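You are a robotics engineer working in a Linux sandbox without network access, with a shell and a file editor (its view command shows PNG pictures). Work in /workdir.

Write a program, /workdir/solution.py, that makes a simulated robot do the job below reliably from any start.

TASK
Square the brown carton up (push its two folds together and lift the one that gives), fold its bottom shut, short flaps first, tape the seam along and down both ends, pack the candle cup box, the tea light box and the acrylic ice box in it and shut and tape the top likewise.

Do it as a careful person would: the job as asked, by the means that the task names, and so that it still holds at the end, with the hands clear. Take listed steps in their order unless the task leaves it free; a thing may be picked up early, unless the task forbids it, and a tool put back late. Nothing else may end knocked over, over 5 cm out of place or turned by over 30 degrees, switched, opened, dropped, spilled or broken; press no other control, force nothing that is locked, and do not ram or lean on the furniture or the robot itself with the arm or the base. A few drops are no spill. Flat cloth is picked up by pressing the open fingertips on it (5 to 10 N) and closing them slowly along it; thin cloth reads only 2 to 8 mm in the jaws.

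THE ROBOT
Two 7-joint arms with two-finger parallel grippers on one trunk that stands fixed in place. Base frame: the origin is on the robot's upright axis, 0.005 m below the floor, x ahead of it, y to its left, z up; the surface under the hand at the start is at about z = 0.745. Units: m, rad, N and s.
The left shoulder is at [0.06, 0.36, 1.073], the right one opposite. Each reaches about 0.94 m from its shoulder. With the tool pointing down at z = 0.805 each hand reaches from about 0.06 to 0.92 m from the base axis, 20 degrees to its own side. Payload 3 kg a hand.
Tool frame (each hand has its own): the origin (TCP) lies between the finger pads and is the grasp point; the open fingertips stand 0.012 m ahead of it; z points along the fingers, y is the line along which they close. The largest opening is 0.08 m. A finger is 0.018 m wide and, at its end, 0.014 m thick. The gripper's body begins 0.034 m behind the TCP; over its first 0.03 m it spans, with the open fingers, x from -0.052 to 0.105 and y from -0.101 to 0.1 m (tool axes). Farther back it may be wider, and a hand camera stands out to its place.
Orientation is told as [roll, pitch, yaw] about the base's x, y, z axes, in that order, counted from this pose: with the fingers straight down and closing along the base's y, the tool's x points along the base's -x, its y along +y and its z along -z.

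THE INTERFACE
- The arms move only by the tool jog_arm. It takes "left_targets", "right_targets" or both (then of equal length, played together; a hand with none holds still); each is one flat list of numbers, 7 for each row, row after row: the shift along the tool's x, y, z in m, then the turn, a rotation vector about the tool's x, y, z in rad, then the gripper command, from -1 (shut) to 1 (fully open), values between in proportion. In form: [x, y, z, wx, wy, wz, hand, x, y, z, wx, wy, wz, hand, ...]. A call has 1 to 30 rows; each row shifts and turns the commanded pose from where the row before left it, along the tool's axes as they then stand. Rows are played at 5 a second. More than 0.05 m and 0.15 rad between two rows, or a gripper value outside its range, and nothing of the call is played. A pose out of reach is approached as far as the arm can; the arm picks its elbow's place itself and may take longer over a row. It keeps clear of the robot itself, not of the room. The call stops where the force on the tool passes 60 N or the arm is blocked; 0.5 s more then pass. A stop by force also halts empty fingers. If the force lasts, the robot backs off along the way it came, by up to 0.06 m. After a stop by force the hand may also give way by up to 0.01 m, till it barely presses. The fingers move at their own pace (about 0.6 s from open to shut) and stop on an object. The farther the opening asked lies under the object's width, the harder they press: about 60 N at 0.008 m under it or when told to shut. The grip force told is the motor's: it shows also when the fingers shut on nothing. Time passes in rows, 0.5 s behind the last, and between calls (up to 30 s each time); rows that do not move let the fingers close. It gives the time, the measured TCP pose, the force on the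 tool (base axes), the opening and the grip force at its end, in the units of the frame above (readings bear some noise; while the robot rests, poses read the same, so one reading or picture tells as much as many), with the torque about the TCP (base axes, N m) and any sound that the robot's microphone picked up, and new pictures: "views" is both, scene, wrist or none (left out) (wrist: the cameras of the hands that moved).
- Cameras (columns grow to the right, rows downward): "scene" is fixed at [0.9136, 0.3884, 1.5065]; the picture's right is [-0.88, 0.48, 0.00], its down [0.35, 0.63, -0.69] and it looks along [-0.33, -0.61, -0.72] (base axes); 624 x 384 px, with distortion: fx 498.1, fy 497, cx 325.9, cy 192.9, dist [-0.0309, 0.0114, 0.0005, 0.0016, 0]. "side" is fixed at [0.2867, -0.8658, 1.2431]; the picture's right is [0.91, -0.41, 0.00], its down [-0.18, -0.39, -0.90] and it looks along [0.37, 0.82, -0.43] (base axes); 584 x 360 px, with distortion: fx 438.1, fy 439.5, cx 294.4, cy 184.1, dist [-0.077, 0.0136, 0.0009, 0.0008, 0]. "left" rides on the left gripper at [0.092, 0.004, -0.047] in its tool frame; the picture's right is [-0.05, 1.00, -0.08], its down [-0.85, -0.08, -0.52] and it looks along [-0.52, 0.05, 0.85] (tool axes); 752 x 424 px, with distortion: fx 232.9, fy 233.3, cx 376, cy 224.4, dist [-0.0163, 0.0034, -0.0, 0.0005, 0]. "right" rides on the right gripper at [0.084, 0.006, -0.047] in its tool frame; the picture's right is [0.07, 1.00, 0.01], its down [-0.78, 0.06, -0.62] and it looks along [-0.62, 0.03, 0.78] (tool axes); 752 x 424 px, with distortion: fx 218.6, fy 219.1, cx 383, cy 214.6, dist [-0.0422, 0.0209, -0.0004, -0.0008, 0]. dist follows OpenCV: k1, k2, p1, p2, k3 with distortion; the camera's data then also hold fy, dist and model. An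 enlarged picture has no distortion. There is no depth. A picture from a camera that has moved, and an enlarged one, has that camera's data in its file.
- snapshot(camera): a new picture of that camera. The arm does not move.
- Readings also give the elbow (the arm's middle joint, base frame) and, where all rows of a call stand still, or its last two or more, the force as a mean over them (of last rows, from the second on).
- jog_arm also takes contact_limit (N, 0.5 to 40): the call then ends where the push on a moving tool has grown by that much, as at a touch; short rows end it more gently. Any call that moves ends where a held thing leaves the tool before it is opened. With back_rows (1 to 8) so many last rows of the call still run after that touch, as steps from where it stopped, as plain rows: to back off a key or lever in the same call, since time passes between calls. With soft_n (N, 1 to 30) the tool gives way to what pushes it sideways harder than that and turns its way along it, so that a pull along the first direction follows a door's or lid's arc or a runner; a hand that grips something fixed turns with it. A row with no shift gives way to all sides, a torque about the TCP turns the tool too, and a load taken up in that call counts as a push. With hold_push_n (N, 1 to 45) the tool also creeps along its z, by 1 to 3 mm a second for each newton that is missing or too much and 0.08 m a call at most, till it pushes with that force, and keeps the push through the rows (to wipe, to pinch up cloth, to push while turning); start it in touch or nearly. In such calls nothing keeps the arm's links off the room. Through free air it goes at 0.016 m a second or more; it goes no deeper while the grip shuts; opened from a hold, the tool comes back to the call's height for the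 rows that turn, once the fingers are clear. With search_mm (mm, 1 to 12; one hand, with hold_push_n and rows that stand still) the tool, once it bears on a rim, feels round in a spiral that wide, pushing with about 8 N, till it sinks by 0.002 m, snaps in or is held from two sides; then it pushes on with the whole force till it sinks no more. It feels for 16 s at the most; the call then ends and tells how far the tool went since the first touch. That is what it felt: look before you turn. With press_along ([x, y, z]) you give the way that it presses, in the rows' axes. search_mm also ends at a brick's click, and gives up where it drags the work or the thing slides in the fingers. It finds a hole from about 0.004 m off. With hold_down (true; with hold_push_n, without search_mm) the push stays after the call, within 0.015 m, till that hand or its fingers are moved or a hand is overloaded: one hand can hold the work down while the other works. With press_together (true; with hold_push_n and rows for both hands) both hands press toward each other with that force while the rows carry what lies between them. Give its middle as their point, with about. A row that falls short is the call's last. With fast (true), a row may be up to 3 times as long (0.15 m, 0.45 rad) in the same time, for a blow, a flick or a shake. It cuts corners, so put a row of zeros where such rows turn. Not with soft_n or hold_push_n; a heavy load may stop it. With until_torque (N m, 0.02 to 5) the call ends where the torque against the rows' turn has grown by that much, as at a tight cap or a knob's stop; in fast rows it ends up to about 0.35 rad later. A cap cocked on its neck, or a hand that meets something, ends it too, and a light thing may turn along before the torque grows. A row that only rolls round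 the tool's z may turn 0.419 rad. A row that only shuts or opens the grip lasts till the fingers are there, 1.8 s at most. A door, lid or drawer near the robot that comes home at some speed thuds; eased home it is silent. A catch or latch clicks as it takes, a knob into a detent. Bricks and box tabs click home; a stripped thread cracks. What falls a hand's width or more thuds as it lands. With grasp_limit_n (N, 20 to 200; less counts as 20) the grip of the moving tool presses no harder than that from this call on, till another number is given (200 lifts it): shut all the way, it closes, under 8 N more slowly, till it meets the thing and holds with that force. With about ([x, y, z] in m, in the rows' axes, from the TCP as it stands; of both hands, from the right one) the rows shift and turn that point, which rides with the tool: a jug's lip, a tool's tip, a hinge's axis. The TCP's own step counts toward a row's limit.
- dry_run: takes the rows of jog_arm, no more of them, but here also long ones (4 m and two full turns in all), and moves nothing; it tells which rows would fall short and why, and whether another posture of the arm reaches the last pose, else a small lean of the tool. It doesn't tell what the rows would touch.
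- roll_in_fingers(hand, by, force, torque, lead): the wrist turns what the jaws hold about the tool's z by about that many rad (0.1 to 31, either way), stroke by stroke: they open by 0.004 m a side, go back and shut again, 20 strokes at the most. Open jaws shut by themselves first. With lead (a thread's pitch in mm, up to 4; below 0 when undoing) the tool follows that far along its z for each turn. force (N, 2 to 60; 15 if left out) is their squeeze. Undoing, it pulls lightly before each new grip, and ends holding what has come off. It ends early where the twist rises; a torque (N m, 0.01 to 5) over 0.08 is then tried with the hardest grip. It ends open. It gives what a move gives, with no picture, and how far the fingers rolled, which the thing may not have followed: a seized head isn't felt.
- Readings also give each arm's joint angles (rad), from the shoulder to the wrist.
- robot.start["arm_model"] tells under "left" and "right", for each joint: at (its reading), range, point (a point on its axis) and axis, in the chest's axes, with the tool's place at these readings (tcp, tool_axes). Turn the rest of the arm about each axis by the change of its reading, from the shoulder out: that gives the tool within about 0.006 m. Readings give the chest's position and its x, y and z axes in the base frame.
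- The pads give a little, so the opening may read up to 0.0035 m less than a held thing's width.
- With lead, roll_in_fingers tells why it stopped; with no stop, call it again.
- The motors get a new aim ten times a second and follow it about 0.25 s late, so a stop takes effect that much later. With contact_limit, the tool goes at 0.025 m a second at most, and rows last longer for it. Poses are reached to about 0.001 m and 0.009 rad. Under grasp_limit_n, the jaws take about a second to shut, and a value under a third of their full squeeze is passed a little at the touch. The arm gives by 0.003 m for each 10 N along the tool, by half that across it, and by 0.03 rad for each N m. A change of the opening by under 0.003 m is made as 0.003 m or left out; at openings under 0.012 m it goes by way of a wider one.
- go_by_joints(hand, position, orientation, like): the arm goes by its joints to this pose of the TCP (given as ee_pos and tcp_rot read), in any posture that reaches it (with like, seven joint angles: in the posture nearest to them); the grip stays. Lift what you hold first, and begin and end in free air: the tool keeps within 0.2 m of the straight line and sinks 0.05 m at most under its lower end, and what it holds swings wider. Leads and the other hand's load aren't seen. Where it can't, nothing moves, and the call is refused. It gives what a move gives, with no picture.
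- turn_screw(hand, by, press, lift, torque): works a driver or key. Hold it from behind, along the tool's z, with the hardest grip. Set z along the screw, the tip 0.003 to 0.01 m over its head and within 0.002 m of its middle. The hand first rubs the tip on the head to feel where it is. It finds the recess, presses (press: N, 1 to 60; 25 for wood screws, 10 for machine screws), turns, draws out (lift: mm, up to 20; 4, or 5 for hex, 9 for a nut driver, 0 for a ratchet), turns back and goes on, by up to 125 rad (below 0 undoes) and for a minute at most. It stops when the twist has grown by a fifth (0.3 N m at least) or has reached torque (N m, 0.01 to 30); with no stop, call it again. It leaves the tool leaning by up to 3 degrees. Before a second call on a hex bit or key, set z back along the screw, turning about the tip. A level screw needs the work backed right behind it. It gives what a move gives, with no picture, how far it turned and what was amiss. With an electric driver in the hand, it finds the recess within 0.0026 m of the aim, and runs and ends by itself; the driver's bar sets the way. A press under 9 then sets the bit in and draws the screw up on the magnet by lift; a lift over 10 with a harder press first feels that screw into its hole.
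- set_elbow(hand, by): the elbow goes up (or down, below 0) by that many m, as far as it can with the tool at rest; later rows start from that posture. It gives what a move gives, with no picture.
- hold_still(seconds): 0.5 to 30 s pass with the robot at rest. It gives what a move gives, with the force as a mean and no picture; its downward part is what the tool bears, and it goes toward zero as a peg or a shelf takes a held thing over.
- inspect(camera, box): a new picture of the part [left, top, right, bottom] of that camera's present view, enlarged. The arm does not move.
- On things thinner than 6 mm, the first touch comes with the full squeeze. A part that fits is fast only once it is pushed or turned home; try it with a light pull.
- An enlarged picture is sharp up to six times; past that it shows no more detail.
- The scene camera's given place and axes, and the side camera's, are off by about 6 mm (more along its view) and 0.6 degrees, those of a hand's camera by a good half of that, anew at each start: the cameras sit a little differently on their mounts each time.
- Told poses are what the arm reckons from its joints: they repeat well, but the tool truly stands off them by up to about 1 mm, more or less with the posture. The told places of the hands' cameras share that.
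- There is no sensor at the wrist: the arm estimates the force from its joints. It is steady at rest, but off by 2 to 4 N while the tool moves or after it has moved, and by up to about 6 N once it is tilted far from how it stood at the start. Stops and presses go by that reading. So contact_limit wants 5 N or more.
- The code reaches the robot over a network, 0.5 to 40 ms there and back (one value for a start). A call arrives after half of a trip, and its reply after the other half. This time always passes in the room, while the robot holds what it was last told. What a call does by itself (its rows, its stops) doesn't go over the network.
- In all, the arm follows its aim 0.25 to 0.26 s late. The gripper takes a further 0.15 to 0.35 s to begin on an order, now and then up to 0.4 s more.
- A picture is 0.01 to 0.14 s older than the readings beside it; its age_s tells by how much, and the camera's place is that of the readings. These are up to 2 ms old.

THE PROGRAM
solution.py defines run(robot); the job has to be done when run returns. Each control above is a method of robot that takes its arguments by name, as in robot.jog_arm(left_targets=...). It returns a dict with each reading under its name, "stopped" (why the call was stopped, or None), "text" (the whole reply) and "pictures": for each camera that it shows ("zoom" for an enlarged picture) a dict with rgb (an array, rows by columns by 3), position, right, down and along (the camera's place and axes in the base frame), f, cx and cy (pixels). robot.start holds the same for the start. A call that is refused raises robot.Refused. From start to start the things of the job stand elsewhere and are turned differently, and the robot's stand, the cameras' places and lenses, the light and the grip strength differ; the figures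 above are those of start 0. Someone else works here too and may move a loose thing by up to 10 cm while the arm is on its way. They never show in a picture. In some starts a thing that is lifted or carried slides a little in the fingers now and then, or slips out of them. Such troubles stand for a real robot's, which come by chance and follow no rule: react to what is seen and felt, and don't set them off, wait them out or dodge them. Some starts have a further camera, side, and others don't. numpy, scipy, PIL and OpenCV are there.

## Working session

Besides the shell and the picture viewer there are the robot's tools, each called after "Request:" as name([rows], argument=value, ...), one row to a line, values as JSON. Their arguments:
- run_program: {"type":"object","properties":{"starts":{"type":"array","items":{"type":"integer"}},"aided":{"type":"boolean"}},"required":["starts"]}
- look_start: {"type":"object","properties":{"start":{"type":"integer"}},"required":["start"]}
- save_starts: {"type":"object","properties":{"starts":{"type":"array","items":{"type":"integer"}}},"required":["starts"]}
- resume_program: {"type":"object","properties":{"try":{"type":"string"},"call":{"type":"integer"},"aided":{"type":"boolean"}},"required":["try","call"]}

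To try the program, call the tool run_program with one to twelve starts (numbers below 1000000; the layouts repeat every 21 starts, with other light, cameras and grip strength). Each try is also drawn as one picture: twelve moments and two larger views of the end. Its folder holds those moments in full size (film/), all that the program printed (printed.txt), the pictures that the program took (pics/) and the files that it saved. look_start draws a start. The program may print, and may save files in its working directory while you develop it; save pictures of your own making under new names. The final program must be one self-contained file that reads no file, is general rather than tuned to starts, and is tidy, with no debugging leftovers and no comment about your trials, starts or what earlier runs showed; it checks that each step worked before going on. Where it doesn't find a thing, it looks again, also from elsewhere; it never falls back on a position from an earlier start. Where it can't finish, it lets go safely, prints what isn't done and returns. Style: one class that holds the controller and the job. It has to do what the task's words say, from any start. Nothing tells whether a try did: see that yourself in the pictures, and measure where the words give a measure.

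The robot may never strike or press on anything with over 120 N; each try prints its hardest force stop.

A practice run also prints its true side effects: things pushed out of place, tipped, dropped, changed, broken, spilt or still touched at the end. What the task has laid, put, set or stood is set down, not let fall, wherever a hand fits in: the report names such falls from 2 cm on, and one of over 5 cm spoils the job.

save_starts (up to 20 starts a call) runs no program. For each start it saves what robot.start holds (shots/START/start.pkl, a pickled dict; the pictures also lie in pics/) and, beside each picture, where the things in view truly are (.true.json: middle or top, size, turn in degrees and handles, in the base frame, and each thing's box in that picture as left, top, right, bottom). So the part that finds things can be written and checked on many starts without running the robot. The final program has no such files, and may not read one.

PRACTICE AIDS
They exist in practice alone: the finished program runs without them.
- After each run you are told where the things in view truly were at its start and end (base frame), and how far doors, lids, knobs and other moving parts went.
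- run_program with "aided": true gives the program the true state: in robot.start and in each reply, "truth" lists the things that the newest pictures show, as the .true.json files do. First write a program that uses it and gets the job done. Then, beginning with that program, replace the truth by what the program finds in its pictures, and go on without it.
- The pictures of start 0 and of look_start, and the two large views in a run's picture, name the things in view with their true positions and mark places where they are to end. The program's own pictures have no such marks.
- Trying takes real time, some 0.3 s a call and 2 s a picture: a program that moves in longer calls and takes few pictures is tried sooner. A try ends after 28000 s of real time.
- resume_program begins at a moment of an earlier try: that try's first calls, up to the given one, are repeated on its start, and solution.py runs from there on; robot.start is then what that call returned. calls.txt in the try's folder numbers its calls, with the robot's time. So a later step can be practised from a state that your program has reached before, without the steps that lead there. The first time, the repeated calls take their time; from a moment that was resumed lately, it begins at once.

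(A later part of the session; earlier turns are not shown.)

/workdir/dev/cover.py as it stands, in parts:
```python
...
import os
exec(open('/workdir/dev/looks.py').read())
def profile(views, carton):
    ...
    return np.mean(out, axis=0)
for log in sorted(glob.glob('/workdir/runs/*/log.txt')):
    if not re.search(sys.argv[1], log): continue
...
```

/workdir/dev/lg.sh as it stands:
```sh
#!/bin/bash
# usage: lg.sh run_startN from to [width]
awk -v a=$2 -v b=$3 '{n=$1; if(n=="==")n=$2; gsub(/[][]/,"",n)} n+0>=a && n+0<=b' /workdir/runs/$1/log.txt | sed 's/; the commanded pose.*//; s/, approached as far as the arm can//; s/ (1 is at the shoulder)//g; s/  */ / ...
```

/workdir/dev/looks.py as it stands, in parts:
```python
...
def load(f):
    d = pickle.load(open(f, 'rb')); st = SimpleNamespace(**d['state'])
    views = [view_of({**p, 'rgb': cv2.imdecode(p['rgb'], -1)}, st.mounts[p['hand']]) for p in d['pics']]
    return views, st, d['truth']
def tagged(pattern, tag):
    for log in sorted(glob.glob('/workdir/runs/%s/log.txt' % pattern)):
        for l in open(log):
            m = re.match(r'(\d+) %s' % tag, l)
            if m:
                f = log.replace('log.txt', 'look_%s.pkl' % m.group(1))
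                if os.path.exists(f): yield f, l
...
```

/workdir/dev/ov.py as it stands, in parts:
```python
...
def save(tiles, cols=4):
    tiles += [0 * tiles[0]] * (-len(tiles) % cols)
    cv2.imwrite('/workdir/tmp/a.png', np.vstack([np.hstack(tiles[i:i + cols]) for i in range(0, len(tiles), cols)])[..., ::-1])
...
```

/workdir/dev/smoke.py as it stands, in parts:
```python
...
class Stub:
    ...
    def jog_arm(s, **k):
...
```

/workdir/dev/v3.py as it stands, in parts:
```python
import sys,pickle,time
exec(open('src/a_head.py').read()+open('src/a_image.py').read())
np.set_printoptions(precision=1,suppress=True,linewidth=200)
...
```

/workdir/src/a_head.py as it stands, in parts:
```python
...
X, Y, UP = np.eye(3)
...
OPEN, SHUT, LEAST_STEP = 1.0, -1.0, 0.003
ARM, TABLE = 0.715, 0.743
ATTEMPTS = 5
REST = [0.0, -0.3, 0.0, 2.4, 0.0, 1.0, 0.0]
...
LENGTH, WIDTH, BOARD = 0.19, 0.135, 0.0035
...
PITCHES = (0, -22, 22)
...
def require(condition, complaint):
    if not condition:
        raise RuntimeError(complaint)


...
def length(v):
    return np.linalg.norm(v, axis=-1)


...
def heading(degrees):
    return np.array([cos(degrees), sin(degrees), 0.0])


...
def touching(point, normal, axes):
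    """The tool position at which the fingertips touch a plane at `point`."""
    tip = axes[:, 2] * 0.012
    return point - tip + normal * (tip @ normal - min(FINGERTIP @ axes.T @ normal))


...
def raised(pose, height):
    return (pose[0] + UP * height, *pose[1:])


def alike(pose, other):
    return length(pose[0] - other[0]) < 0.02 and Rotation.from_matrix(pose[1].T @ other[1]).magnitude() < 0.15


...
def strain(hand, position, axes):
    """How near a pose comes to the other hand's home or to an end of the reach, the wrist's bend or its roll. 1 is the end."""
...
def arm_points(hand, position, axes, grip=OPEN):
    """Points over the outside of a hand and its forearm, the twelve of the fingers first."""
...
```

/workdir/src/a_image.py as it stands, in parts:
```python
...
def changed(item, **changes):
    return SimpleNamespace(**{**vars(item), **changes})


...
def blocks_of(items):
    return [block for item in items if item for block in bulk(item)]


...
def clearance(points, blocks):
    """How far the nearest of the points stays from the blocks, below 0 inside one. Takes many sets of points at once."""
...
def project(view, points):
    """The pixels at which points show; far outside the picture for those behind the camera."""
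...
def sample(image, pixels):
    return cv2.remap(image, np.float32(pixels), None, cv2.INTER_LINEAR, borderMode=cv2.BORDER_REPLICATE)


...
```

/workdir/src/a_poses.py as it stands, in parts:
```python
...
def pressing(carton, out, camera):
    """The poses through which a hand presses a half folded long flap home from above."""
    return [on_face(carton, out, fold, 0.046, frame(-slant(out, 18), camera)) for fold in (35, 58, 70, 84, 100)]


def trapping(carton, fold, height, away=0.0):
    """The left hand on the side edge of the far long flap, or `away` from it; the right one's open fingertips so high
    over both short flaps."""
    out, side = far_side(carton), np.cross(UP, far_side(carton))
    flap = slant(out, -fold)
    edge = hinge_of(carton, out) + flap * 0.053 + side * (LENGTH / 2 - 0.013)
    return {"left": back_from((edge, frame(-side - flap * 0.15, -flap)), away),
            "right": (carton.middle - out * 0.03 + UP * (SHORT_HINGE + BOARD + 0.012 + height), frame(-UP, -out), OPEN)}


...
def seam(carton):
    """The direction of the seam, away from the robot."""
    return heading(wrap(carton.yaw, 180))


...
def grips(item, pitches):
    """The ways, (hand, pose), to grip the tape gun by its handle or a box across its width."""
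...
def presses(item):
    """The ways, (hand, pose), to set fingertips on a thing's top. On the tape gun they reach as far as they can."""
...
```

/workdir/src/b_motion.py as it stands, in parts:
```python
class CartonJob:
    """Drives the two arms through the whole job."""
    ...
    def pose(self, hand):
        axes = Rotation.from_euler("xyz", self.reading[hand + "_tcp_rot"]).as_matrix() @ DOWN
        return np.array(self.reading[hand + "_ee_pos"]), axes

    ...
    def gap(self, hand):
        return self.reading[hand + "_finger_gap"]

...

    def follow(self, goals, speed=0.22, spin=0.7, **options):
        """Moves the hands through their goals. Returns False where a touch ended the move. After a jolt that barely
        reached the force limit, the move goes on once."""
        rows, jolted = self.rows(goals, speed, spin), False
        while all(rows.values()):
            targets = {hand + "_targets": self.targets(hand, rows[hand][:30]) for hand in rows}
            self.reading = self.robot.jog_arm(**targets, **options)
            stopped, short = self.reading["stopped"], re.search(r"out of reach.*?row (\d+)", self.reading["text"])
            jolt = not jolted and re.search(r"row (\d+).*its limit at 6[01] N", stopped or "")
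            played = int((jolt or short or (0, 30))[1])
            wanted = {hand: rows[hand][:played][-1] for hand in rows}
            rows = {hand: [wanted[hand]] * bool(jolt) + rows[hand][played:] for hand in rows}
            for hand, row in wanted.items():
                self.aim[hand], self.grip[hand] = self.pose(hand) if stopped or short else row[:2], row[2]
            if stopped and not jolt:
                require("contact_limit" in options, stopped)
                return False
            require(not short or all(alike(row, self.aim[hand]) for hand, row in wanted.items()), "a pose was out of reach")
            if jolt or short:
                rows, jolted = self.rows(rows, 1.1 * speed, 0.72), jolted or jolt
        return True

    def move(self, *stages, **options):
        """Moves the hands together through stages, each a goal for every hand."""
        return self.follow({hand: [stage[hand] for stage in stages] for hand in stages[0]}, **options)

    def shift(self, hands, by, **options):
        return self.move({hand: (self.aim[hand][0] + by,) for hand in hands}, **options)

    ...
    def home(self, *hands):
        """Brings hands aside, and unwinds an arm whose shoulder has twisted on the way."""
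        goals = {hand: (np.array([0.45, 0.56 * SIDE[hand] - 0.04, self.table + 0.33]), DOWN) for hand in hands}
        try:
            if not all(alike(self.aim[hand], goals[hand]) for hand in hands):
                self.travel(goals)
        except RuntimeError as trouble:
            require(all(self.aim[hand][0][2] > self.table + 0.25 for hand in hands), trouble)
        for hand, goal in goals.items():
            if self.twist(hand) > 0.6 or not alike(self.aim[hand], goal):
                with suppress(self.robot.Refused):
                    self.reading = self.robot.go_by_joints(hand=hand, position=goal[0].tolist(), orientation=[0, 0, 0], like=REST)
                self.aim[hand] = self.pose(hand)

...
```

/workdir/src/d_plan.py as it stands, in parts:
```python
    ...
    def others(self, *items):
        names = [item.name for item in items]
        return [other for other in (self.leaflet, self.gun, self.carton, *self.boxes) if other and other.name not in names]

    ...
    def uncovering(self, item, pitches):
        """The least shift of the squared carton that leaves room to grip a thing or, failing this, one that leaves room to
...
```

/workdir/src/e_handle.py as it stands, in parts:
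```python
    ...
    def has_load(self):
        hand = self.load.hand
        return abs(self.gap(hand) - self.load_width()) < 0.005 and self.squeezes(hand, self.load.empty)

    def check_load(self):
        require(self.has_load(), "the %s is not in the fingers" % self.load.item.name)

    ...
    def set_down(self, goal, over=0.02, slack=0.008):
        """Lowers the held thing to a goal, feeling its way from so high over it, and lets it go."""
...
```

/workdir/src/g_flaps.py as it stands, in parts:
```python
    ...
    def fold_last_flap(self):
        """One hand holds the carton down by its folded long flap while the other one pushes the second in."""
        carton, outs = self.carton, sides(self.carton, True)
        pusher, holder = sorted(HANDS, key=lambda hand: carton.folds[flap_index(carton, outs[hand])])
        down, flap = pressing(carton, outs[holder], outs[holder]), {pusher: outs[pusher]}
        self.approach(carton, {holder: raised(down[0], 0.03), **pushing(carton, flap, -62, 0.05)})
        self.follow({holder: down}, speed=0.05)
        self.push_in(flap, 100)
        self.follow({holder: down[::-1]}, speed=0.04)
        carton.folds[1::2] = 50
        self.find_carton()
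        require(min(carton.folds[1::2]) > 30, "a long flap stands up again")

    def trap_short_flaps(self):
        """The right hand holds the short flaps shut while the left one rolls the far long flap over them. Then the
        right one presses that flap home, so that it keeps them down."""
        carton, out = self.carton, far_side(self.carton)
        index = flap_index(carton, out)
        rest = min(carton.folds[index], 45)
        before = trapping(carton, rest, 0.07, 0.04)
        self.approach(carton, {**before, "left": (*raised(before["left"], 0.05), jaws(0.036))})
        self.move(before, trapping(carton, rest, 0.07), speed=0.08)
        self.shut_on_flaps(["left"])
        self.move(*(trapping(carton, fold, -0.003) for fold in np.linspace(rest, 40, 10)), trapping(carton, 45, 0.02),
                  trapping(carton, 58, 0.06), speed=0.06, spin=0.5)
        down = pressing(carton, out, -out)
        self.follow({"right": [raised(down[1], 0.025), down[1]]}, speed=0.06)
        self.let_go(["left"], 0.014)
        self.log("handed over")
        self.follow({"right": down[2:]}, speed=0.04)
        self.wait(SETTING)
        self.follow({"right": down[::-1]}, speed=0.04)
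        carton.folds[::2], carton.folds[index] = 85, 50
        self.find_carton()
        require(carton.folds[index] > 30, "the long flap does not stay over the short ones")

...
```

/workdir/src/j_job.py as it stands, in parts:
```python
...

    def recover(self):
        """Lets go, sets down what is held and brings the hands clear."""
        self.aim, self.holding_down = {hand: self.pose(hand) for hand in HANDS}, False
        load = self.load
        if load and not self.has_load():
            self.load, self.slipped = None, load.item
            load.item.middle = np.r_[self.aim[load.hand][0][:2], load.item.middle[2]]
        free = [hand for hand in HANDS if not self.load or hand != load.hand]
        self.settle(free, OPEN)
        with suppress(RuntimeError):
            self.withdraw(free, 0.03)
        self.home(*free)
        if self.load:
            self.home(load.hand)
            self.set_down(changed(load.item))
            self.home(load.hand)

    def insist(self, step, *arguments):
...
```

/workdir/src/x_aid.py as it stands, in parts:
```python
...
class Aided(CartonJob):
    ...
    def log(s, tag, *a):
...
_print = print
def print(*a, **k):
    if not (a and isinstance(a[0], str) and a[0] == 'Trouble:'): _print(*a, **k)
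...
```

```bash
cd /workdir && for x in "101_start83 455 480" "084_start24 295 315" "084_start23 510 530" "110_start85 205 222"; do set -- $x; echo $1; dev/lg.sh $1 $2 $3 150 | grep -v "heard: rip'" | sed 's/| th.*//' | grep -v -- " -65\. " | head -14; done
```

```text
101_start83
455 roll: [ 0.1038 0.048 10. ] [0.1059 0.0498] R[ 3.1 1.2 -2.6] L[-4.2 0.4 12. ]
456 roll: [ 0.091 0.069 10. ] [0.0913 0.0696] R[ 1.9 0. -5. ] L[-3.5 -1.2 11.5]
457 roll: [ 0.089 0.0624 10. ] [0.0892 0.0632] R[ 1. 1.1 -3.6] L[-3.5 -1.2 11.4]
458 roll: [ 0.089 0.0611 10. ] [0.089 0.062] R[ 1.5 0.8 -2.8] L[-3.5 -1.1 11.3]
459 roll: [ 0.089 0.0597 10. ] [0.088 0.0615] R[ 1.6 0.8 -0.5] L[-3.3 -1.4 11.1]
 [460] ['heard: snap, rip, rip']
460 roll: [-0.005 0.0599 10. ] [-0.0055 0.0612] R[ 2.8 0.6 -4.4] L[-3. -1.8 11. ]
 [463] ['heard: rip, rip']
464 roll: [ -0.085 0.0587 -45. ] [-0.0817 0.0624] R[ 1.1 -0.5 3.7] L[-2. -1.7 0.3]
469 holding: L[-4.3 0.8 9.1] R[ 1.9 -0.8 1.5] 
474 roll: [ -0.103 0.005 -54. ] [-0.1039 0.0062] R[-1.4 0.1 -6.3] L[ 0.6 -1. 8.1]
475 roll: [ -0.103 0.005 -48. ] [-0.104 0.0051] R[-2.4 1.1 -5.2] L[ 0.6 -1. 8.1]
476 roll: [ -0.103 0.005 -42. ] [-0.1041 0.0049] R[-3. 0.4 -4.3] L[ 0.7 -1. 8.1]
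 [477] ['heard: snap']
084_start24
295 roll: [ 0.1049 0.048 10. ] [0.1076 0.0492] R[ 5.2 3.7 -5.9] L[-2.2 -3.5 13. ]
296 roll: [ 0.0921 0.069 10. ] [0.0926 0.0695] R[ 4.2 4. -6.9] L[-2.1 -3.3 12.9]
297 roll: [ 0.0901 0.0624 10. ] [0.0905 0.0632] R[ 3.1 3.9 -5.1] L[-2.2 -3.4 12.6]
298 roll: [ 0.0901 0.0611 10. ] [0.0909 0.0617] R[ 2.5 4.2 -4.1] L[-1.8 -3.8 11.8]
299 roll: [ 0.0901 0.0597 10. ] [0.0911 0.06 ] R[ 2.8 4.1 -3.3] L[-1.5 -3.9 10.9]
 [300] ['heard: snap, rip']
300 roll: [-0.005 0.0584 10. ] [-0.005 0.0585] R[ 3.7 3.9 -3.5] L[-1.5 -3.5 9.5]
 [303] ['heard: rip, rip']
304 roll: [ -0.085 0.0572 -45. ] [-0.082 0.0594] R[2.9 3.3 1.6] L[ 0.2 -3. 1.8]
309 holding: L[-2.2 -4.6 3.6] R[1.6 3.9 1.6] 
313 roll: [ -0.105 0.005 -54. ] [-0.1053 0.0044] R[-1.2 3.9 -6.8] L[-1.5 -3.4 3.2]
314 roll: [ -0.105 0.005 -48. ] [-0.1056 0.0042] R[-1.4 3.6 -7.6] L[-0.8 -3.3 3.2]
315 roll: [ -0.105 0.005 -42. ] [-0.1057 0.0043] R[-1.2 3.7 -7.1] L[-0.8 -3.2 3.1]
084_start23
510 roll: [ 0.0917 0.0624 10. ] [0.0911 0.0626] R[ 1.3 2.9 -3.2] L[ 0. 0.8 11.8]
511 roll: [ 0.0917 0.0611 10. ] [0.091 0.0619] R[ 1. 2.3 -2.9] L[ 0. 0.8 11.7]
512 roll: [ 0.0917 0.0597 10. ] [0.091 0.0602] R[ 1. 2.2 -2.6] L[ 0.1 0.7 11.8]
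513 roll: [ 0.0917 0.0584 10. ] [0.0906 0.0599] R[ 0.9 2.1 -1.7] L[ 0.1 0.7 11.7]
514 roll: [ 0.0917 0.057 10. ] [0.09 0.0594] R[1.6 2.3 2.5] L[ 0.5 0.8 11.2]
 [515] ['heard: rip, snap, rip']
515 roll: [-0.005 0.0578 10. ] [-0.0052 0.0584] R[ 1.9 2.3 -3. ] L[ 0.1 0.4 10.3]
 [518] ['heard: rip, rip, rip']
519 roll: [ -0.085 0.0566 -45. ] [-0.0826 0.0603] R[2.7 2.1 4.9] L[ 0.2 2.4 -1.5]
524 holding: L[-1.1 1.3 7.7] R[2.1 2.9 3.8] 
530 roll: [ -0.1022 0.005 -54. ] [-0.103 0.005] R[ 0.6 1.9 -3.2] L[0.9 2.3 7.5]
110_start85
205 roll: [ 0.14 0.007 10. ] [0.1427 0.0075] R[ 0.3 -5.1 -3.8] L[ 0.6 1.6 17.6]
207 roll: [ 0.118 0.007 10. ] [0.1174 0.0076] R[ 0.9 -5.2 -2.7] L[ 1.4 0.8 15.8]
208 roll: [ 0.1033 0.007 10. ] [0.1093 0.0067] R[ 6. -2.4 -3.4] L[ 0. 1.6 16.4]
 [209] ['heard: rip, rip']
209 roll: [ 0.1041 0.048 10. ] [0.1068 0.0497] R[ 4.2 -4.3 -3.3] L[ 0.9 1.3 15.9]
210 roll: [ 0.0913 0.069 10. ] [0.0905 0.0696] R[ 1.1 -4.8 -4.3] L[ 1.1 1.3 15.7]
211 roll: [ 0.0893 0.0624 10. ] [0.0885 0.0638] R[ 0.5 -4. -2.7] L[ 1. 1.2 16. ]
212 roll: [ 0.0893 0.0611 10. ] [0.0883 0.0621] R[-0.5 -3.6 -1.5] L[ 0.9 1.4 15.9]
213 roll: [ 0.0893 0.0597 10. ] [0.0891 0.0608] R[-0.9 -4.2 -1.4] L[ 1. 1.4 15.8]
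214 roll: [ 0.0893 0.0584 10. ] [0.0884 0.0598] R[-1. -4.1 -0.6] L[ 1. 1.4 15.9]
 [215] ['heard: rip, rip']
215 roll: [-0.005 0.0582 10. ] [-0.0062 0.0599] R[ 1.5 -3.6 0.2] L[ 1.1 1.2 15.5]
 [218] ['heard: rip, rip, rip, rip']
219 roll: [ -0.085 0.057 -45. ] [-0.0821 0.0618] R[ 1.6 -5.2 3. ] L[-0.1 1.3 0.1]
```

```bash
cd /workdir && for f in runs/07[4-9]*/log.txt runs/08*/log.txt runs/09*/log.txt runs/1*/log.txt; do grep -A2 "heard.*snap" $f | awk '/snap/{s=$0; w=1} /roll:/{if(w)print s, $0; w=0}' | grep -v "roll: \[ *-0.[0-9]* *0.005 *-[345]" | sed "s#^#$(basename $(dirname $f)) #"; done | sed 's/  */ /g' | cut -c1-170; echo; echo "deflection (mm) at mid seam and near end, and at the near wall's foot:"; python3 - <<'E'
import re,glob,numpy as np
A={k:[] for k in ('mid','end','foot','farup')}
for f in sorted(glob.glob('/workdir/runs/08*/log.txt')+glob.glob('/workdir/runs/1*/log.txt')):
    for l in open(f):
        if ' roll: ' in l:
            v=[float(x) for x in re.findall(r'-?\d+\.\d*',l)]
            if v[0]==-0.005: A['mid'].append(v[4]-v[1])
            if v[0]==-0.085: A['end'].append(v[4]-v[1])
            if v[1]==0.005 and v[2]==-65: A['foot'].append(v[0]-v[3])
            if v[1]==0.048: A['farup'].append(v[3]-v[0])
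for k,a in A.items(): print(k,len(a),np.round(np.percentile(a,[0,5,25,50,75,95,100])*1000,1))
E
```

```text
074_start1 [575] ['heard: snap, rip, rip'] 575 roll: [-0.005 0.0597 10. ] [-0.0067 0.0604] R[-1.5 -1. 2.5] L[ 1.9 1.3 11.4]
074_start14 [483] ['heard: snap, rip, rip'] 484 roll: [ -0.085 0.0584 -45. ] [-0.0836 0.0619] R[2.2 1.2 4.9] L[2.4 0.8 0.8]
074_start9 [250] ['heard: snap'] 250 roll: [ -0.117 0.041 -65. ] [-0.1179 0.0415] R[-1.8 -1.1 -3.5] L[-1.1 -0.2 0. ]
082_start19 [191] ['heard: snap, rip'] 191 roll: [-0.005 0.0594 10. ] [-0.0065 0.0593] R[ 0.1 -1.6 -3.2] L[-0.8 -0.6 18.4]
082_start19 [450] ['heard: snap, rip'] 450 roll: [-0.005 0.0589 10. ] [-0.0054 0.0586] R[-0.4 -0.8 -1.7] L[-1.8 -0.7 14.4]
082_start37 [459] ['heard: snap, rip'] 459 roll: [-0.005 0.0575 10. ] [-0.0055 0.0582] R[ 4.8 -0.4 -4.5] L[-6.2 0.1 10.5]
082_start37 [462] ['heard: snap, rip, rip'] 463 roll: [ -0.085 0.0563 -45. ] [-0.083 0.0596] R[ 3.4 -1.2 0.6] L[-3.7 1.4 -1.6]
083_start7 [538] ['heard: snap'] 538 roll: [-0.005 0.06 10. ] [-0.0058 0.0608] R[-0.3 3.6 1.5] L[ 0.7 -1.7 12.6]
084_start23 [515] ['heard: rip, snap, rip'] 515 roll: [-0.005 0.0578 10. ] [-0.0052 0.0584] R[ 1.9 2.3 -3. ] L[ 0.1 0.4 10.3]
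084_start24 [300] ['heard: snap, rip'] 300 roll: [-0.005 0.0584 10. ] [-0.005 0.0585] R[ 3.7 3.9 -3.5] L[-1.5 -3.5 9.5]
084_start31 [235] ['heard: snap, rip, rip'] 235 roll: [-0.005 0.0586 10. ] [-0.0064 0.0596] R[ 2.7 0.3 -0.2] L[-3.3 1.3 21.4]
084_start36 [553] ['heard: snap, rip, rip'] 553 roll: [-0.005 0.0577 10. ] [-0.0055 0.0576] R[ 3.3 0.4 -3.5] L[ 0.9 -1.3 9.6]
084_start58 [223] ['heard: snap, rip, rip'] 223 roll: [-0.005 0.0572 10. ] [-0.0049 0.0587] R[3. 1.7 0.8] L[ 1.2 -1.9 10.9]
101_start72 [538] ['heard: snap'] 538 roll: [-0.005 0.0614 10. ] [-0.0046 0.062 ] R[ 1.4 -3. -8. ] L[-2.3 -0.5 13.7]
101_start75 [220] ['heard: snap, rip, rip'] 220 roll: [-0.005 0.058 10. ] [-0.0063 0.0595] R[0.4 1.3 2. ] L[-3.7 -0.5 16. ]
101_start83 [460] ['heard: snap, rip, rip'] 460 roll: [-0.005 0.0599 10. ] [-0.0055 0.0612] R[ 2.8 0.6 -4.4] L[-3. -1.8 11. ]

deflection (mm) at mid seam and near end, and at the near wall's foot:
mid 78 [-0.3  0.5  1.3  1.5  1.7  1.9  3.7]
end 78 [-0.5  2.3  3.7  4.1  4.4  4.9  5.1]
foot 76 [-1.  -0.4  0.4  1.   1.5  2.4  3. ]
farup 81 [-0.3  0.9  1.8  2.7  3.6  4.8  5.3]
```

```bash
cd /workdir && cat > tmp/t2.py <<'E'
import os
exec(open('/workdir/dev/looks.py').read())
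def wall(views, carton, sg):
    ahead = seam(carton); side = heading(carton.yaw + carton.angle)
    grid = carton.middle - ahead * (LENGTH / 2 + BOARD) + sg * np.linspace(0.044, -0.016, 21)[:, None, None] * UP + np.array([-0.045, -0.01, 0.01, 0.045])[:, None] * side
    out = []
    for view in views:
        if (view.picture['position'] - grid[0,1]) @ -ahead < 0.03: continue
        t = sample(view.tint, project(view, grid)); card = np.median(t[:, ::3], axis=(0, 1))
        out.append(length(t[:, 1:3] - card).min(axis=1))
    return np.mean(out, axis=0) if out else np.zeros(21)
for log in sorted(glob.glob('/workdir/runs/*/log.txt')):
    if not re.search(sys.argv[1], log): continue
    S=[]
    for l in open(log):
        m = re.match(r'== (\d+) step \d+ (tape|turn_over) ', l)
        f = m and log.replace('log.txt', 'look_%s.pkl' % m.group(1))
        if m and os.path.exists(f):
            v, st, tr = load(f); p = wall(v, st.carton, 1 if m.group(2)=='tape' else -1)
            S.append(''.join('#' if x > 0.12 else '+' if x > 0.07 else '.' for x in p))
    if S: _print(' | '.join(S), log[14:-8])
E
OMP_NUM_THREADS=1 timeout 500 python3 tmp/t2.py '/(084|101|110)'
```

```text
###+................. | ++................... | ++.+.+.++............ 084_start21
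#############++...... | .+################++. | ##################### 084_start22
################+.... | +###############+.... | .........+++##++##### 084_start23
######+++++++++...... | ##############++..... 084_start24
#################+... | #################++.. 084_start28
#############++...... | ..........++#####++.. | +++++++++++++++++++++ 084_start31
#################+... | ++#################+. | ##################### 084_start36
#################++.. | ++################++. | ++.....++++#########+ 084_start53
################..... | ++........+#######+.. | ##################### 084_start58
###############+..... | #################+... | ####################+ 084_start62
################+.... | +++#############+++.. | +........++#########+ 101_start65
#############++++.... | #########+++......... | ######++++###++++++++ 101_start66
#################++.. | ..................... | +++++++++++++++++++++ 101_start67
#################+... | ++###############++.. | ##################### 101_start70
################++... | ....++++##########+++ | #########+###++++++++ 101_start71
##################+.. | ##################+.. | ##################### 101_start72
################++... | ++++++++++####+++++.. | #++++++++++#+++++++++ 101_start73
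################+.... | +...++############+.. | ##################### 101_start75
#################+... | ..+++##############++ | ##################### 101_start78
###############...... | +++##############+... | ######+######++++++++ 101_start82
#################+... | ++###############++.. | ##################### 101_start83
##############+...... | +################++.. 110_start100
###############+..... | +################+... | ##################### 110_start101
###############+..... | ..+++++++######++++.. 110_start102
#################++.. | ..+++++++++++++++++.. | +++++++++++++++++++.. 110_start50
#################+... | .++###############++. | ##################### 110_start78
###+................. | #################++.. 110_start84
#################+... | ++#################++ | ##################### 110_start85
#################++.. | ++#############+++... 110_start89
#+................... | ++##############++... | #############+++..... 110_start90
#################+... | ################++... | ##################### 110_start95
#+................... | .+++++############++. | ############+++...... 110_start98
```

```bash
cd /workdir && cat dev/ends.py; for r in 110_start84 110_start90 110_start98 084_start21; do grep "^==.* tape " runs/$r/log.txt; done; dev/lg.sh 110_start98 238 256 150 | sed 's/| th.*//'
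```

```text
def run(robot):
    s = begin(robot); s.skip = 0
    c = s.true_state(); m = c.middle
    zoom(s, 'scene', m + X * 0.09, 0.08)
    zoom(s, 'side', m - X * 0.09, 0.08)
    s.home('left')
    s.travel({'right': (m + np.array([-0.2, -0.06, 0.12]), lean(-X, 10), OPEN)})
    zoom(s, 'right', m - X * 0.098, 0.08)
    s.travel({'right': (m + np.array([-0.105, -0.2, 0.06]), lean(-Y, 40), OPEN)})
    zoom(s, 'right', m - X * 0.098, 0.08)
    s.travel({'right': (m + np.array([0.105, -0.2, 0.06]), lean(-Y, 40), OPEN)})
    zoom(s, 'right', m + X * 0.098, 0.08)
== 228 step 12 tape t=596
== 373 step 12 tape t=948
== 627 step 28 tape t=1532
== 271 step 12 tape t=725
== 525 step 28 tape t=1317
== 252 step 12 tape t=700
== 503 step 28 tape t=1292
 [239] ['heard: rip, rip, rip, rip']
 [240] ['heard: rip']
240 roll: [ -0.085 0.0562 -45. ] [-0.083 0.0591] R[1.9 0.9 2.3] L[ 0.2 -0.1 1.7]
245 holding: L[-2. -0.8 6.8] R[1.1 1.9 2.2] 
246 roll: [ -0.117 0.041 -65. ] [-0.1181 0.0417] R[ 0.3 2.7 -4.7] L[-1.9 -1.9 5.7]
247 roll: [ -0.1061 0.041 -65. ] [-0.1067 0.0413] R[ 0. 2.1 -3.9] L[-1.2 -1.7 5.7]
248 roll: [ -0.1036 0.041 -65. ] [-0.1059 0.0402] R[-2.5 2. -5.1] L[ 0.8 -0.9 5.5]
 [249] ['heard: rip']
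249 roll: [ -0.1012 0.041 -65. ] [-0.1046 0.0386] R[-3.9 0.3 -4.1] L[ 1.9 -1.3 4.9]
250 roll: [ -0.1022 0.005 -65. ] [-0.1032 0.005 ] R[ 0.4 1. -4.2] L[-0.2 0. 7.3]
251 roll: [ -0.1022 0.005 -54. ] [-0.1027 0.0061] R[-0.9 2.3 -4.3] L[-0.8 0.6 7.2]
252 roll: [ -0.1022 0.005 -48. ] [-0.1033 0.0054] R[-1. 1.1 -4.1] L[-0.8 0.2 7.1]
253 roll: [ -0.1022 0.005 -42. ] [-0.1037 0.0047] R[-3.4 1.8 -4.3] L[-0.4 0.1 6.7]
 [254] ['heard: snap']
254 roll: [ -0.1022 0.005 -36. ] [-0.1054 0.0043] R[-3.4 0.4 -4.2] L[ 2.2 -0.5 7.2]
255 roll: [ -0.13 0.01 -36. ] [-0.1308 0.01 ] R[ 0.8 1.5 -4.4] L[ 0.2 -0.5 7.8]
```

```bash
cd /workdir && cat > tmp/t3.py <<'E'
exec(open('/workdir/dev/ov.py').read())
T=[]
for a in sys.argv[1:]:
    r,n=a.split(':'); views, st, tr = load('/workdir/runs/%s/look_%s.pkl' % (r, n)); c=st.carton
    ahead = seam(c); side = heading(c.yaw + c.angle)
    grid = c.middle - ahead * (LENGTH / 2 + BOARD) + np.linspace(0.07, -0.06, 130)[:, None, None] * UP + np.linspace(-0.075,0.075,150)[:, None] * side
    for v in views:
        im = sample(np.ascontiguousarray(v.picture['rgb'][..., :3]), project(v, grid)).astype(float)
        T.append(np.uint8((im * 140 / np.median(im[30:100].max(axis=2))).clip(0, 255)))
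save(T, 10)
E
python3 tmp/t3.py 110_start84:228 110_start90:373 110_start90:627 110_start98:271 110_start98:525 084_start21:252 084_start21:503 110_start50:536 110_start89:523 101_start72:573
```

```text
(no output)
```

View /workdir/tmp/a.png

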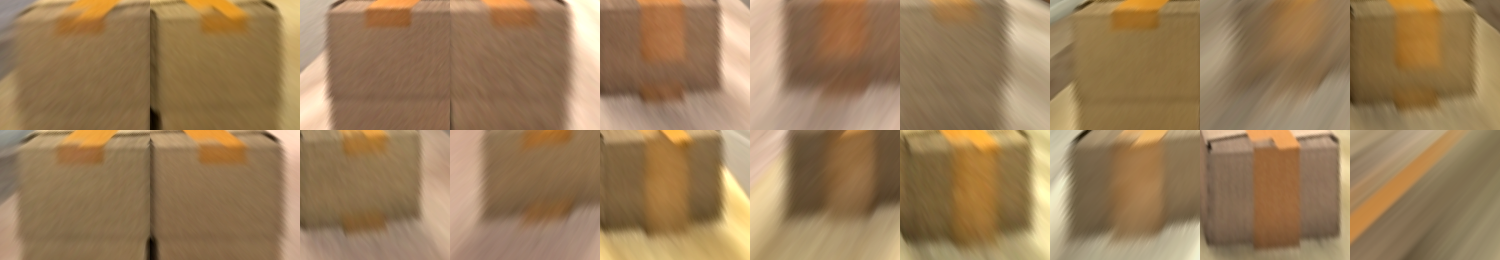

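```bash
cd /workdir && python3 tmp/t3.py $(for r in 101_start67 084_start31 084_start58 101_start66 084_start21 101_start71 110_start102 101_start73 101_start75 110_start50; do echo $r:$(grep "^==.* turn_over " runs/$r/log.txt | awk '{print $2}'); done); dev/lg.sh 101_start67 255 275 150 | sed 's/| th.*//'
```

```text
255 load: tape gun off [-48. -19. 37.] yaw -1.7 pitch 0.1 shift [-2.9 -0. -1.3] support 0.76 gap 0.0221 33 N
257 approach: carton off [ 2. -6. 0.] yaw -1.8 ang 89.9 
261 holding: L[-0.5 2.3 12.7] R[-1.7 -0.4 -2.8] 
262 roll: [ 0.14 0.007 10. ] [0.1396 0.0092] R[-1.4 -0.3 -1.5] L[ 0. 1.8 12.6]
264 roll: [ 0.118 0.007 10. ] [0.119 0.0069] R[ 0.6 0.5 -2.4] L[ 0.1 1.7 12.3]
265 roll: [ 0.1033 0.007 10. ] [0.1084 0.0067] R[ 4.2 -0.1 -2.1] L[-0.7 1.8 12.4]
266 roll: [ 0.1032 0.048 10. ] [0.107 0.0477] R[ 0.4 0.2 -2.6] L[-0.2 1.6 12.1]
267 roll: [ 0.0904 0.069 10. ] [0.0909 0.0684] R[-0.5 -0.8 -2.3] L[-0.1 1.6 11.9]
268 roll: [ 0.0884 0.0624 10. ] [0.0888 0.0624] R[-0.8 0.5 -2.3] L[-0.2 1.6 12. ]
269 roll: [ 0.0884 0.0611 10. ] [0.0887 0.061 ] R[-1.1 0. -2.1] L[ 0.1 1.4 11.4]
270 roll: [ 0.0884 0.0597 10. ] [0.0888 0.0602] R[-1. -0.1 -1.6] L[ 0.3 1.2 10.8]
 [271] ['heard: rip']
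271 roll: [ 0.0884 0.0584 10. ] [0.088 0.0595] R[-0.4 -0.2 1. ] L[ 0.6 0.8 10.4]
 [272] ['heard: rip, rip']
272 roll: [-0.005 0.0579 10. ] [-0.0059 0.059 ] R[-2.2 0.4 3.6] L[ 0.6 1. 10.1]
 [275] ['heard: rip, rip, rip']
```

View /workdir/tmp/a.png

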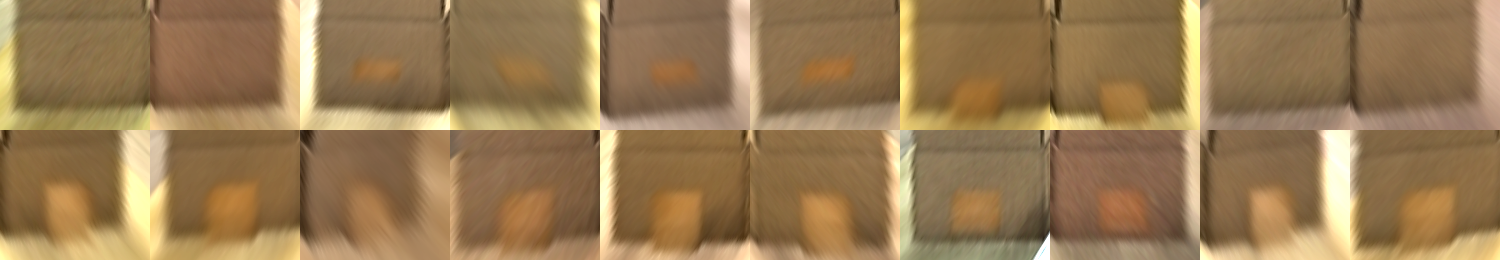

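```bash
cd /workdir && cat > tmp/t4.py <<'E'
import re,glob,numpy as np
rows=[]
for f in sorted(glob.glob('/workdir/runs/08*/log.txt')+glob.glob('/workdir/runs/1*/log.txt')):
    T=[];snd=''
    for l in open(f):
        if 'heard' in l: snd+=''.join(x[0] for x in re.findall('rip|snap',l))
        if 'load: tape gun' in l: grip=l.split()[-2]
        if ' roll: ' in l:
            v=[float(x) for x in re.findall(r'-?\d+\.\d*',l)]
            if v[0]==0.14: T.append([])
            if T: T[-1].append((np.array(v),snd,grip)); snd=''
    for k,t in enumerate(T):
        try:
            i=[n for n,(v,*_) in enumerate(t) if v[1]==0.048][0]; j=[n for n,(v,*_) in enumerate(t) if v[1]==0.005][0]; j0=[n for n,(v,*_) in enumerate(t) if v[0]==-0.117][0]
        except IndexError: continue
        a,b,c,d=t[i-1][0],t[i][0],t[j-1][0],t[j][0]
        rows.append((f[14:-8]+' %d'%k, t[0][2], ''.join(x[1] for x in t[2:i])+'/'+t[i][1]+'/'+t[i+1][1], 1000*(a[3]-a[0]), a[5]-t[0][0][5], a[8]-t[1][0][8], 1000*(b[3]-b[0]), b[5]-t[0][0][5], a[3]*1000,
           t[j0][1]+'/'+''.join(x[1] for x in t[j0+1:j])+'/'+t[j][1], 1000*(c[0]-c[3]), 1000*(d[0]-d[3]), t[j0][0][5]-d[5], d[8]-t[j0][0][8], d[10]))
print('far: grip sounds | feel defl R L | up defl R | far')
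for r in sorted(rows,key=lambda r:r[2].count('r'))[:20]: print('%-16s %s %-8s %.1f %.1f %.1f | %.1f %.1f | %.1f'%r[:9])
print('mean of good', np.mean([r[3:9] for r in rows if r[2].count('r')>1],axis=0))
print('near')
for r in sorted(rows,key=lambda r:r[9].split('/')[2].count('r'))[:12]: print('%-16s %s %-8s %.1f %.1f | R %.1f L %.1f Lz %.1f'%(r[:2]+r[9:]))
print('mean of good', np.mean([r[10:] for r in rows if r[9].split('/')[2].count('r')>0],axis=0))
E
python3 tmp/t4.py
```

```text
far: grip sounds | feel defl R L | up defl R | far
084_start21 0    22 //       4.8 4.7 -0.6 | 2.8 2.1 | 108.1
084_start21 1    22 //       5.4 5.4 -1.0 | 1.6 2.6 | 108.7
084_start31 1    24 //       5.4 3.2 -0.3 | 2.6 2.4 | 108.7
101_start67 0    33 //       5.1 5.6 -0.8 | 3.8 1.8 | 108.4
082_start29 1    28 r//      6.8 5.8 -0.5 | 0.9 1.3 | 110.1
082_start41 1    42 r//      8.2 4.9 -0.2 | 1.7 0.5 | 111.5
082_start6 0     56 r//      6.8 4.4 -0.4 | 3.2 2.5 | 110.1
082_start9 0     34 r//      5.5 3.6 -1.0 | 4.8 1.8 | 108.8
084_start22 0    64 r//      6.9 5.1 -1.7 | 3.6 2.3 | 110.2
084_start31 0    24 r//      5.5 1.5 -0.1 | 4.9 1.6 | 103.6
084_start58 0    45 r//      6.7 3.8 0.0 | 3.0 0.5 | 110.0
101_start66 0    26 r//      5.4 3.9 -0.6 | 2.7 2.7 | 108.7
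101_start83 0    30 r//      6.2 3.2 -1.4 | 4.0 2.2 | 109.5
110_start89 1    27 r//      6.9 5.8 -1.6 | 1.3 2.7 | 110.2
110_start95 0    38 r//      7.1 3.9 -0.4 | 3.7 3.3 | 110.4
110_start98 0    30 r//      6.3 4.7 -0.5 | 2.9 2.1 | 109.6
082_start19 1    43 r/r/     8.9 6.8 -0.7 | 2.9 4.0 | 112.2
082_start29 0    28 r/r/     5.5 5.9 -2.2 | 2.3 5.0 | 108.8
082_start32 0    51 r/r/     6.3 5.1 -0.5 | 1.3 0.7 | 109.6
082_start32 1    51 r/r/     7.9 4.4 -3.9 | 1.5 1.4 | 111.2
mean of good [  7.12833333   5.83333333  -1.41         2.755        2.99166667
 110.34166667]
near
082_start32 1    51 /r/      4.1 1.5 | R -0.6 L 1.4 Lz 7.8
082_start37 0    56 /r/      2.0 0.6 | R 1.1 L 1.1 Lz 5.0
082_start41 0    42 /r/      1.2 0.7 | R 2.6 L 3.9 Lz 4.9
082_start41 1    42 /r/      2.6 -1.0 | R 0.2 L 4.8 Lz 4.5
082_start6 0     56 /r/      2.8 -0.1 | R -0.4 L 3.4 Lz 6.9
082_start7 0     57 /r/      1.8 0.2 | R -0.2 L 0.9 Lz 7.5
082_start9 0     34 /r/      1.6 1.0 | R 0.0 L 3.0 Lz 7.3
082_start9 1     34 /r/      3.2 0.7 | R -1.0 L 3.4 Lz 5.4
084_start21 0    22 /r/      2.4 0.8 | R 4.5 L 3.2 Lz 4.3
084_start21 1    22 /r/      3.2 0.7 | R -1.8 L 2.2 Lz 5.8
084_start22 0    64 /r/      1.8 -0.8 | R 1.3 L 1.8 Lz 8.6
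084_start22 1    64 /r/      2.9 0.8 | R 1.8 L 2.6 Lz 4.6
mean of good [2.24418605 1.17906977 2.31627907 2.55116279 6.79069767]
```

```bash
cd /workdir && cp -r src old/src_ctx17 && cat > tmp/e.py <<'E'
import sys; sys.path.insert(0,'dev'); from sub import *
cut('src/b_motion.py','    def follow(','    def move(','''    def follow(self, goals, speed=0.22, spin=0.7, **options):
        """Moves the hands through their goals. Returns False where a touch ended the move. It goes on after a row that
        fell a little short, after an alarm about a thing that is still held, and once after a jolt at the force limit."""
        rows, jolted = self.rows(goals, speed, spin), False
        for _ in range(MOST_CALLS):
            targets = {hand + "_targets": self.targets(hand, rows[hand][:30]) for hand in rows}
            self.reading = self.robot.jog_arm(**targets, **options)
            stopped, short = self.reading["stopped"] or "", re.search(r"out of reach.*?row (\\d+)", self.reading["text"])
            alarm = re.search(r"row (\\d+) \\((left|right) hand.*left the tool", stopped)
            jolt = not jolted and re.search(r"row (\\d+).*its limit at 6[01] N", stopped)
            played = int((alarm or jolt or short or (0, 30))[1])
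            wanted = {hand: rows[hand][:played][-1] for hand in rows}
            rows = {hand: [wanted[hand]] * bool(stopped) + rows[hand][played:] for hand in rows}
            for hand, row in wanted.items():
                self.aim[hand], self.grip[hand] = self.pose(hand) if stopped or short else row[:2], row[2]
            if alarm:
                require(self.keeps_hold(alarm[2]), stopped)
            elif stopped and not jolt:
                require("contact_limit" in options, stopped)
                return False
            require(not short or all(alike(row, self.aim[hand]) for hand, row in wanted.items()), "a pose was out of reach")
            if not all(rows.values()):
                return True
            if stopped or short:
                rows, jolted = self.rows(rows, 1.1 * speed, 0.72), jolted or jolt
        raise RuntimeError("a move does not come to its end")

''')
sub('src/b_motion.py','''            require(all(self.aim[hand][0][2] > self.table + 0.25 for hand in hands), trouble)''','''            require(all(self.aim[hand][0][2] > self.table + 0.25 and self.keeps_hold(hand) for hand in hands), trouble)''')
sub('src/a_head.py','ATTEMPTS = 5','ATTEMPTS, MOST_CALLS = 5, 30')
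sub('src/e_handle.py','''    def check_load(self):''','''    def keeps_hold(self, hand):
        """Whether a hand still has the thing or the flap that it has shut on, if any."""
        if self.load and self.load.hand == hand:
            return self.has_load()
        return self.grip[hand] != SHUT or self.gap(hand) > 0.0012

    def check_load(self):''')
sub('src/j_job.py',('''    def recover(self):
''','''    def come_clear(self):
'''),('''            self.set_down(changed(load.item))
            self.home(load.hand)
''','''            self.set_down(changed(load.item), over=0.05, slack=0.06)
            self.home(load.hand)

    def recover(self):
        for _ in range(3):
            with suppress(RuntimeError, self.robot.Refused):
                return self.come_clear()
        raise RuntimeError("the hands do not come clear")
'''))
# hand-over at a deeper fold
sub('src/a_poses.py',('flap * 0.053','flap * 0.061'),('(35, 58, 70, 84, 100)','(35, 52, 67, 84, 100)'))
sub('src/g_flaps.py',('trapping(carton, 58, 0.06)','trapping(carton, 63, 0.06)'),('[raised(down[1], 0.025), down[1]]','[raised(down[2], 0.025), down[2]]'),('down[2:]','down[3:]'),
    ('min(carton.folds[1::2]) > 30','min(carton.folds[1::2]) > 33'),('carton.folds[index] > 30','carton.folds[index] > 36'))
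E
python3 tmp/e.py && cat > tmp/t5.py <<'E'
exec(open('/workdir/dev/looks.py').read())
v, st, tr = load('/workdir/runs/110_start84/look_317.pkl')
j = CartonJob.__new__(CartonJob); vars(j).update(vars(st))
for i in j.others(): _print(i.name, np.round(i.middle,3), round(i.yaw), getattr(i,'size',''))
b = j.boxes[0]; B = blocks_of(j.others(b))
_print(j.table_edges, j.work.place)
for h,p in grips(b, PITCHES): _print(h, np.round(p[1][:,2],2), np.round(p[1][:,0],2), 'strain %.2f'%strain(h,*p[:2]), [ (o.name[:4], round(float(clearance(arm_points(h,*p), blocks_of([o]))),3)) for o in j.others(b)])
for h,p in presses(b): _print('press', h, np.round(p[1][:,0],2), 'strain %.2f'%strain(h,*p[:2]), [ (o.name[:4], round(float(clearance(arm_points(h,*p), blocks_of([o]))),3)) for o in j.others(b)])
_print(j.uncovering(b, PITCHES))
E
OMP_NUM_THREADS=1 python3 tmp/t5.py; ls runs/110_start84/pics | grep -i "^31[0-2]"; for f in runs/1*/log.txt runs/08*/log.txt; do grep "out of reach" $f | awk -v f=$f '{gsub(/[][]/,"",$1); if($1==p+1)c++; else c=1; p=$1; if(c>m)m=c} END{if(m>4)print f,m}'; done
```

```text
leaflet [ 0.941 -0.242  0.745] -88 
tape gun [ 0.659 -0.505  0.774] 61 
carton [ 0.522 -0.165  0.799] -269 
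candle cup box [0.816 0.02  0.766] 43 (0.115, 0.052, 0.042)
tea light box [0.799 0.175 0.764] 167 (0.12, 0.042, 0.038)
acrylic ice box [0.385 0.117 0.765] 154 (0.075, 0.05, 0.04)
[(array([-0.1478,  0.989 ,  0.    ]), np.float64(0.12137972348798637)), (array([-0.989 , -0.1478,  0.    ]), np.float64(-0.3336219348145055)), (array([ 0.989 ,  0.1478, -0.    ]), np.float64(0.9736219348145055))] [ 0.56  -0.016  0.   ]
left [-0. -0. -1.] [-0.73 -0.68  0.  ] strain 1.04 [('leaf', 0.009), ('tape', 0.234), ('cart', 0.082), ('tea ', 0.035), ('acry', 0.214)]
right [-0. -0. -1.] [-0.73 -0.68  0.  ] strain 1.07 [('leaf', 0.009), ('tape', 0.199), ('cart', 0.067), ('tea ', 0.035), ('acry', 0.203)]
left [ 0.27  0.26 -0.93] [-0.68 -0.63 -0.37] strain 1.01 [('leaf', -0.004), ('tape', 0.204), ('cart', 0.046), ('tea ', 0.049), ('acry', 0.182)]
right [ 0.27  0.26 -0.93] [-0.68 -0.63 -0.37] strain 0.97 [('leaf', -0.004), ('tape', 0.186), ('cart', 0.032), ('tea ', 0.049), ('acry', 0.18)]
left [-0.27 -0.26 -0.93] [-0.68 -0.63  0.37] strain 1.09 [('leaf', 0.005), ('tape', 0.264), ('cart', 0.106), ('tea ', 0.021), ('acry', 0.203)]
right [-0.27 -0.26 -0.93] [-0.68 -0.63  0.37] strain 1.18 [('leaf', 0.005), ('tape', 0.216), ('cart', 0.102), ('tea ', 0.021), ('acry', 0.214)]
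left [-0. -0. -1.] [0.73 0.68 0.  ] strain 1.04 [('leaf', -0.001), ('tape', 0.272), ('cart', 0.082), ('tea ', 0.045), ('acry', 0.214)]
right [-0. -0. -1.] [0.73 0.68 0.  ] strain 1.07 [('leaf', -0.001), ('tape', 0.199), ('cart', 0.067), ('tea ', 0.045), ('acry', 0.203)]
left [-0.27 -0.26 -0.93] [ 0.68  0.63 -0.37] strain 1.09 [('leaf', 0.009), ('tape', 0.291), ('cart', 0.125), ('tea ', 0.032), ('acry', 0.203)]
right [-0.27 -0.26 -0.93] [ 0.68  0.63 -0.37] strain 1.18 [('leaf', 0.009), ('tape', 0.216), ('cart', 0.102), ('tea ', 0.032), ('acry', 0.214)]
left [ 0.27  0.26 -0.93] [0.68 0.63 0.37] strain 1.01 [('leaf', -0.009), ('tape', 0.204), ('cart', 0.046), ('tea ', 0.061), ('acry', 0.182)]
right [ 0.27  0.26 -0.93] [0.68 0.63 0.37] strain 0.98 [('leaf', -0.009), ('tape', 0.186), ('cart', 0.032), ('tea ', 0.061), ('acry', 0.18)]
press left [-0.68  0.73  0.  ] strain 1.04 [('leaf', 0.034), ('tape', 0.236), ('cart', 0.085), ('tea ', 0.05), ('acry', 0.227)]
press right [-0.68  0.73  0.  ] strain 1.06 [('leaf', 0.034), ('tape', 0.199), ('cart', 0.08), ('tea ', 0.05), ('acry', 0.203)]
press left [ 0.68 -0.73  0.  ] strain 1.04 [('leaf', -0.011), ('tape', 0.241), ('cart', 0.075), ('tea ', 0.05), ('acry', 0.227)]
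press right [ 0.68 -0.73  0.  ] strain 1.06 [('leaf', -0.011), ('tape', 0.199), ('cart', 0.075), ('tea ', 0.05), ('acry', 0.203)]
None
runs/110_start76/log.txt 287
```

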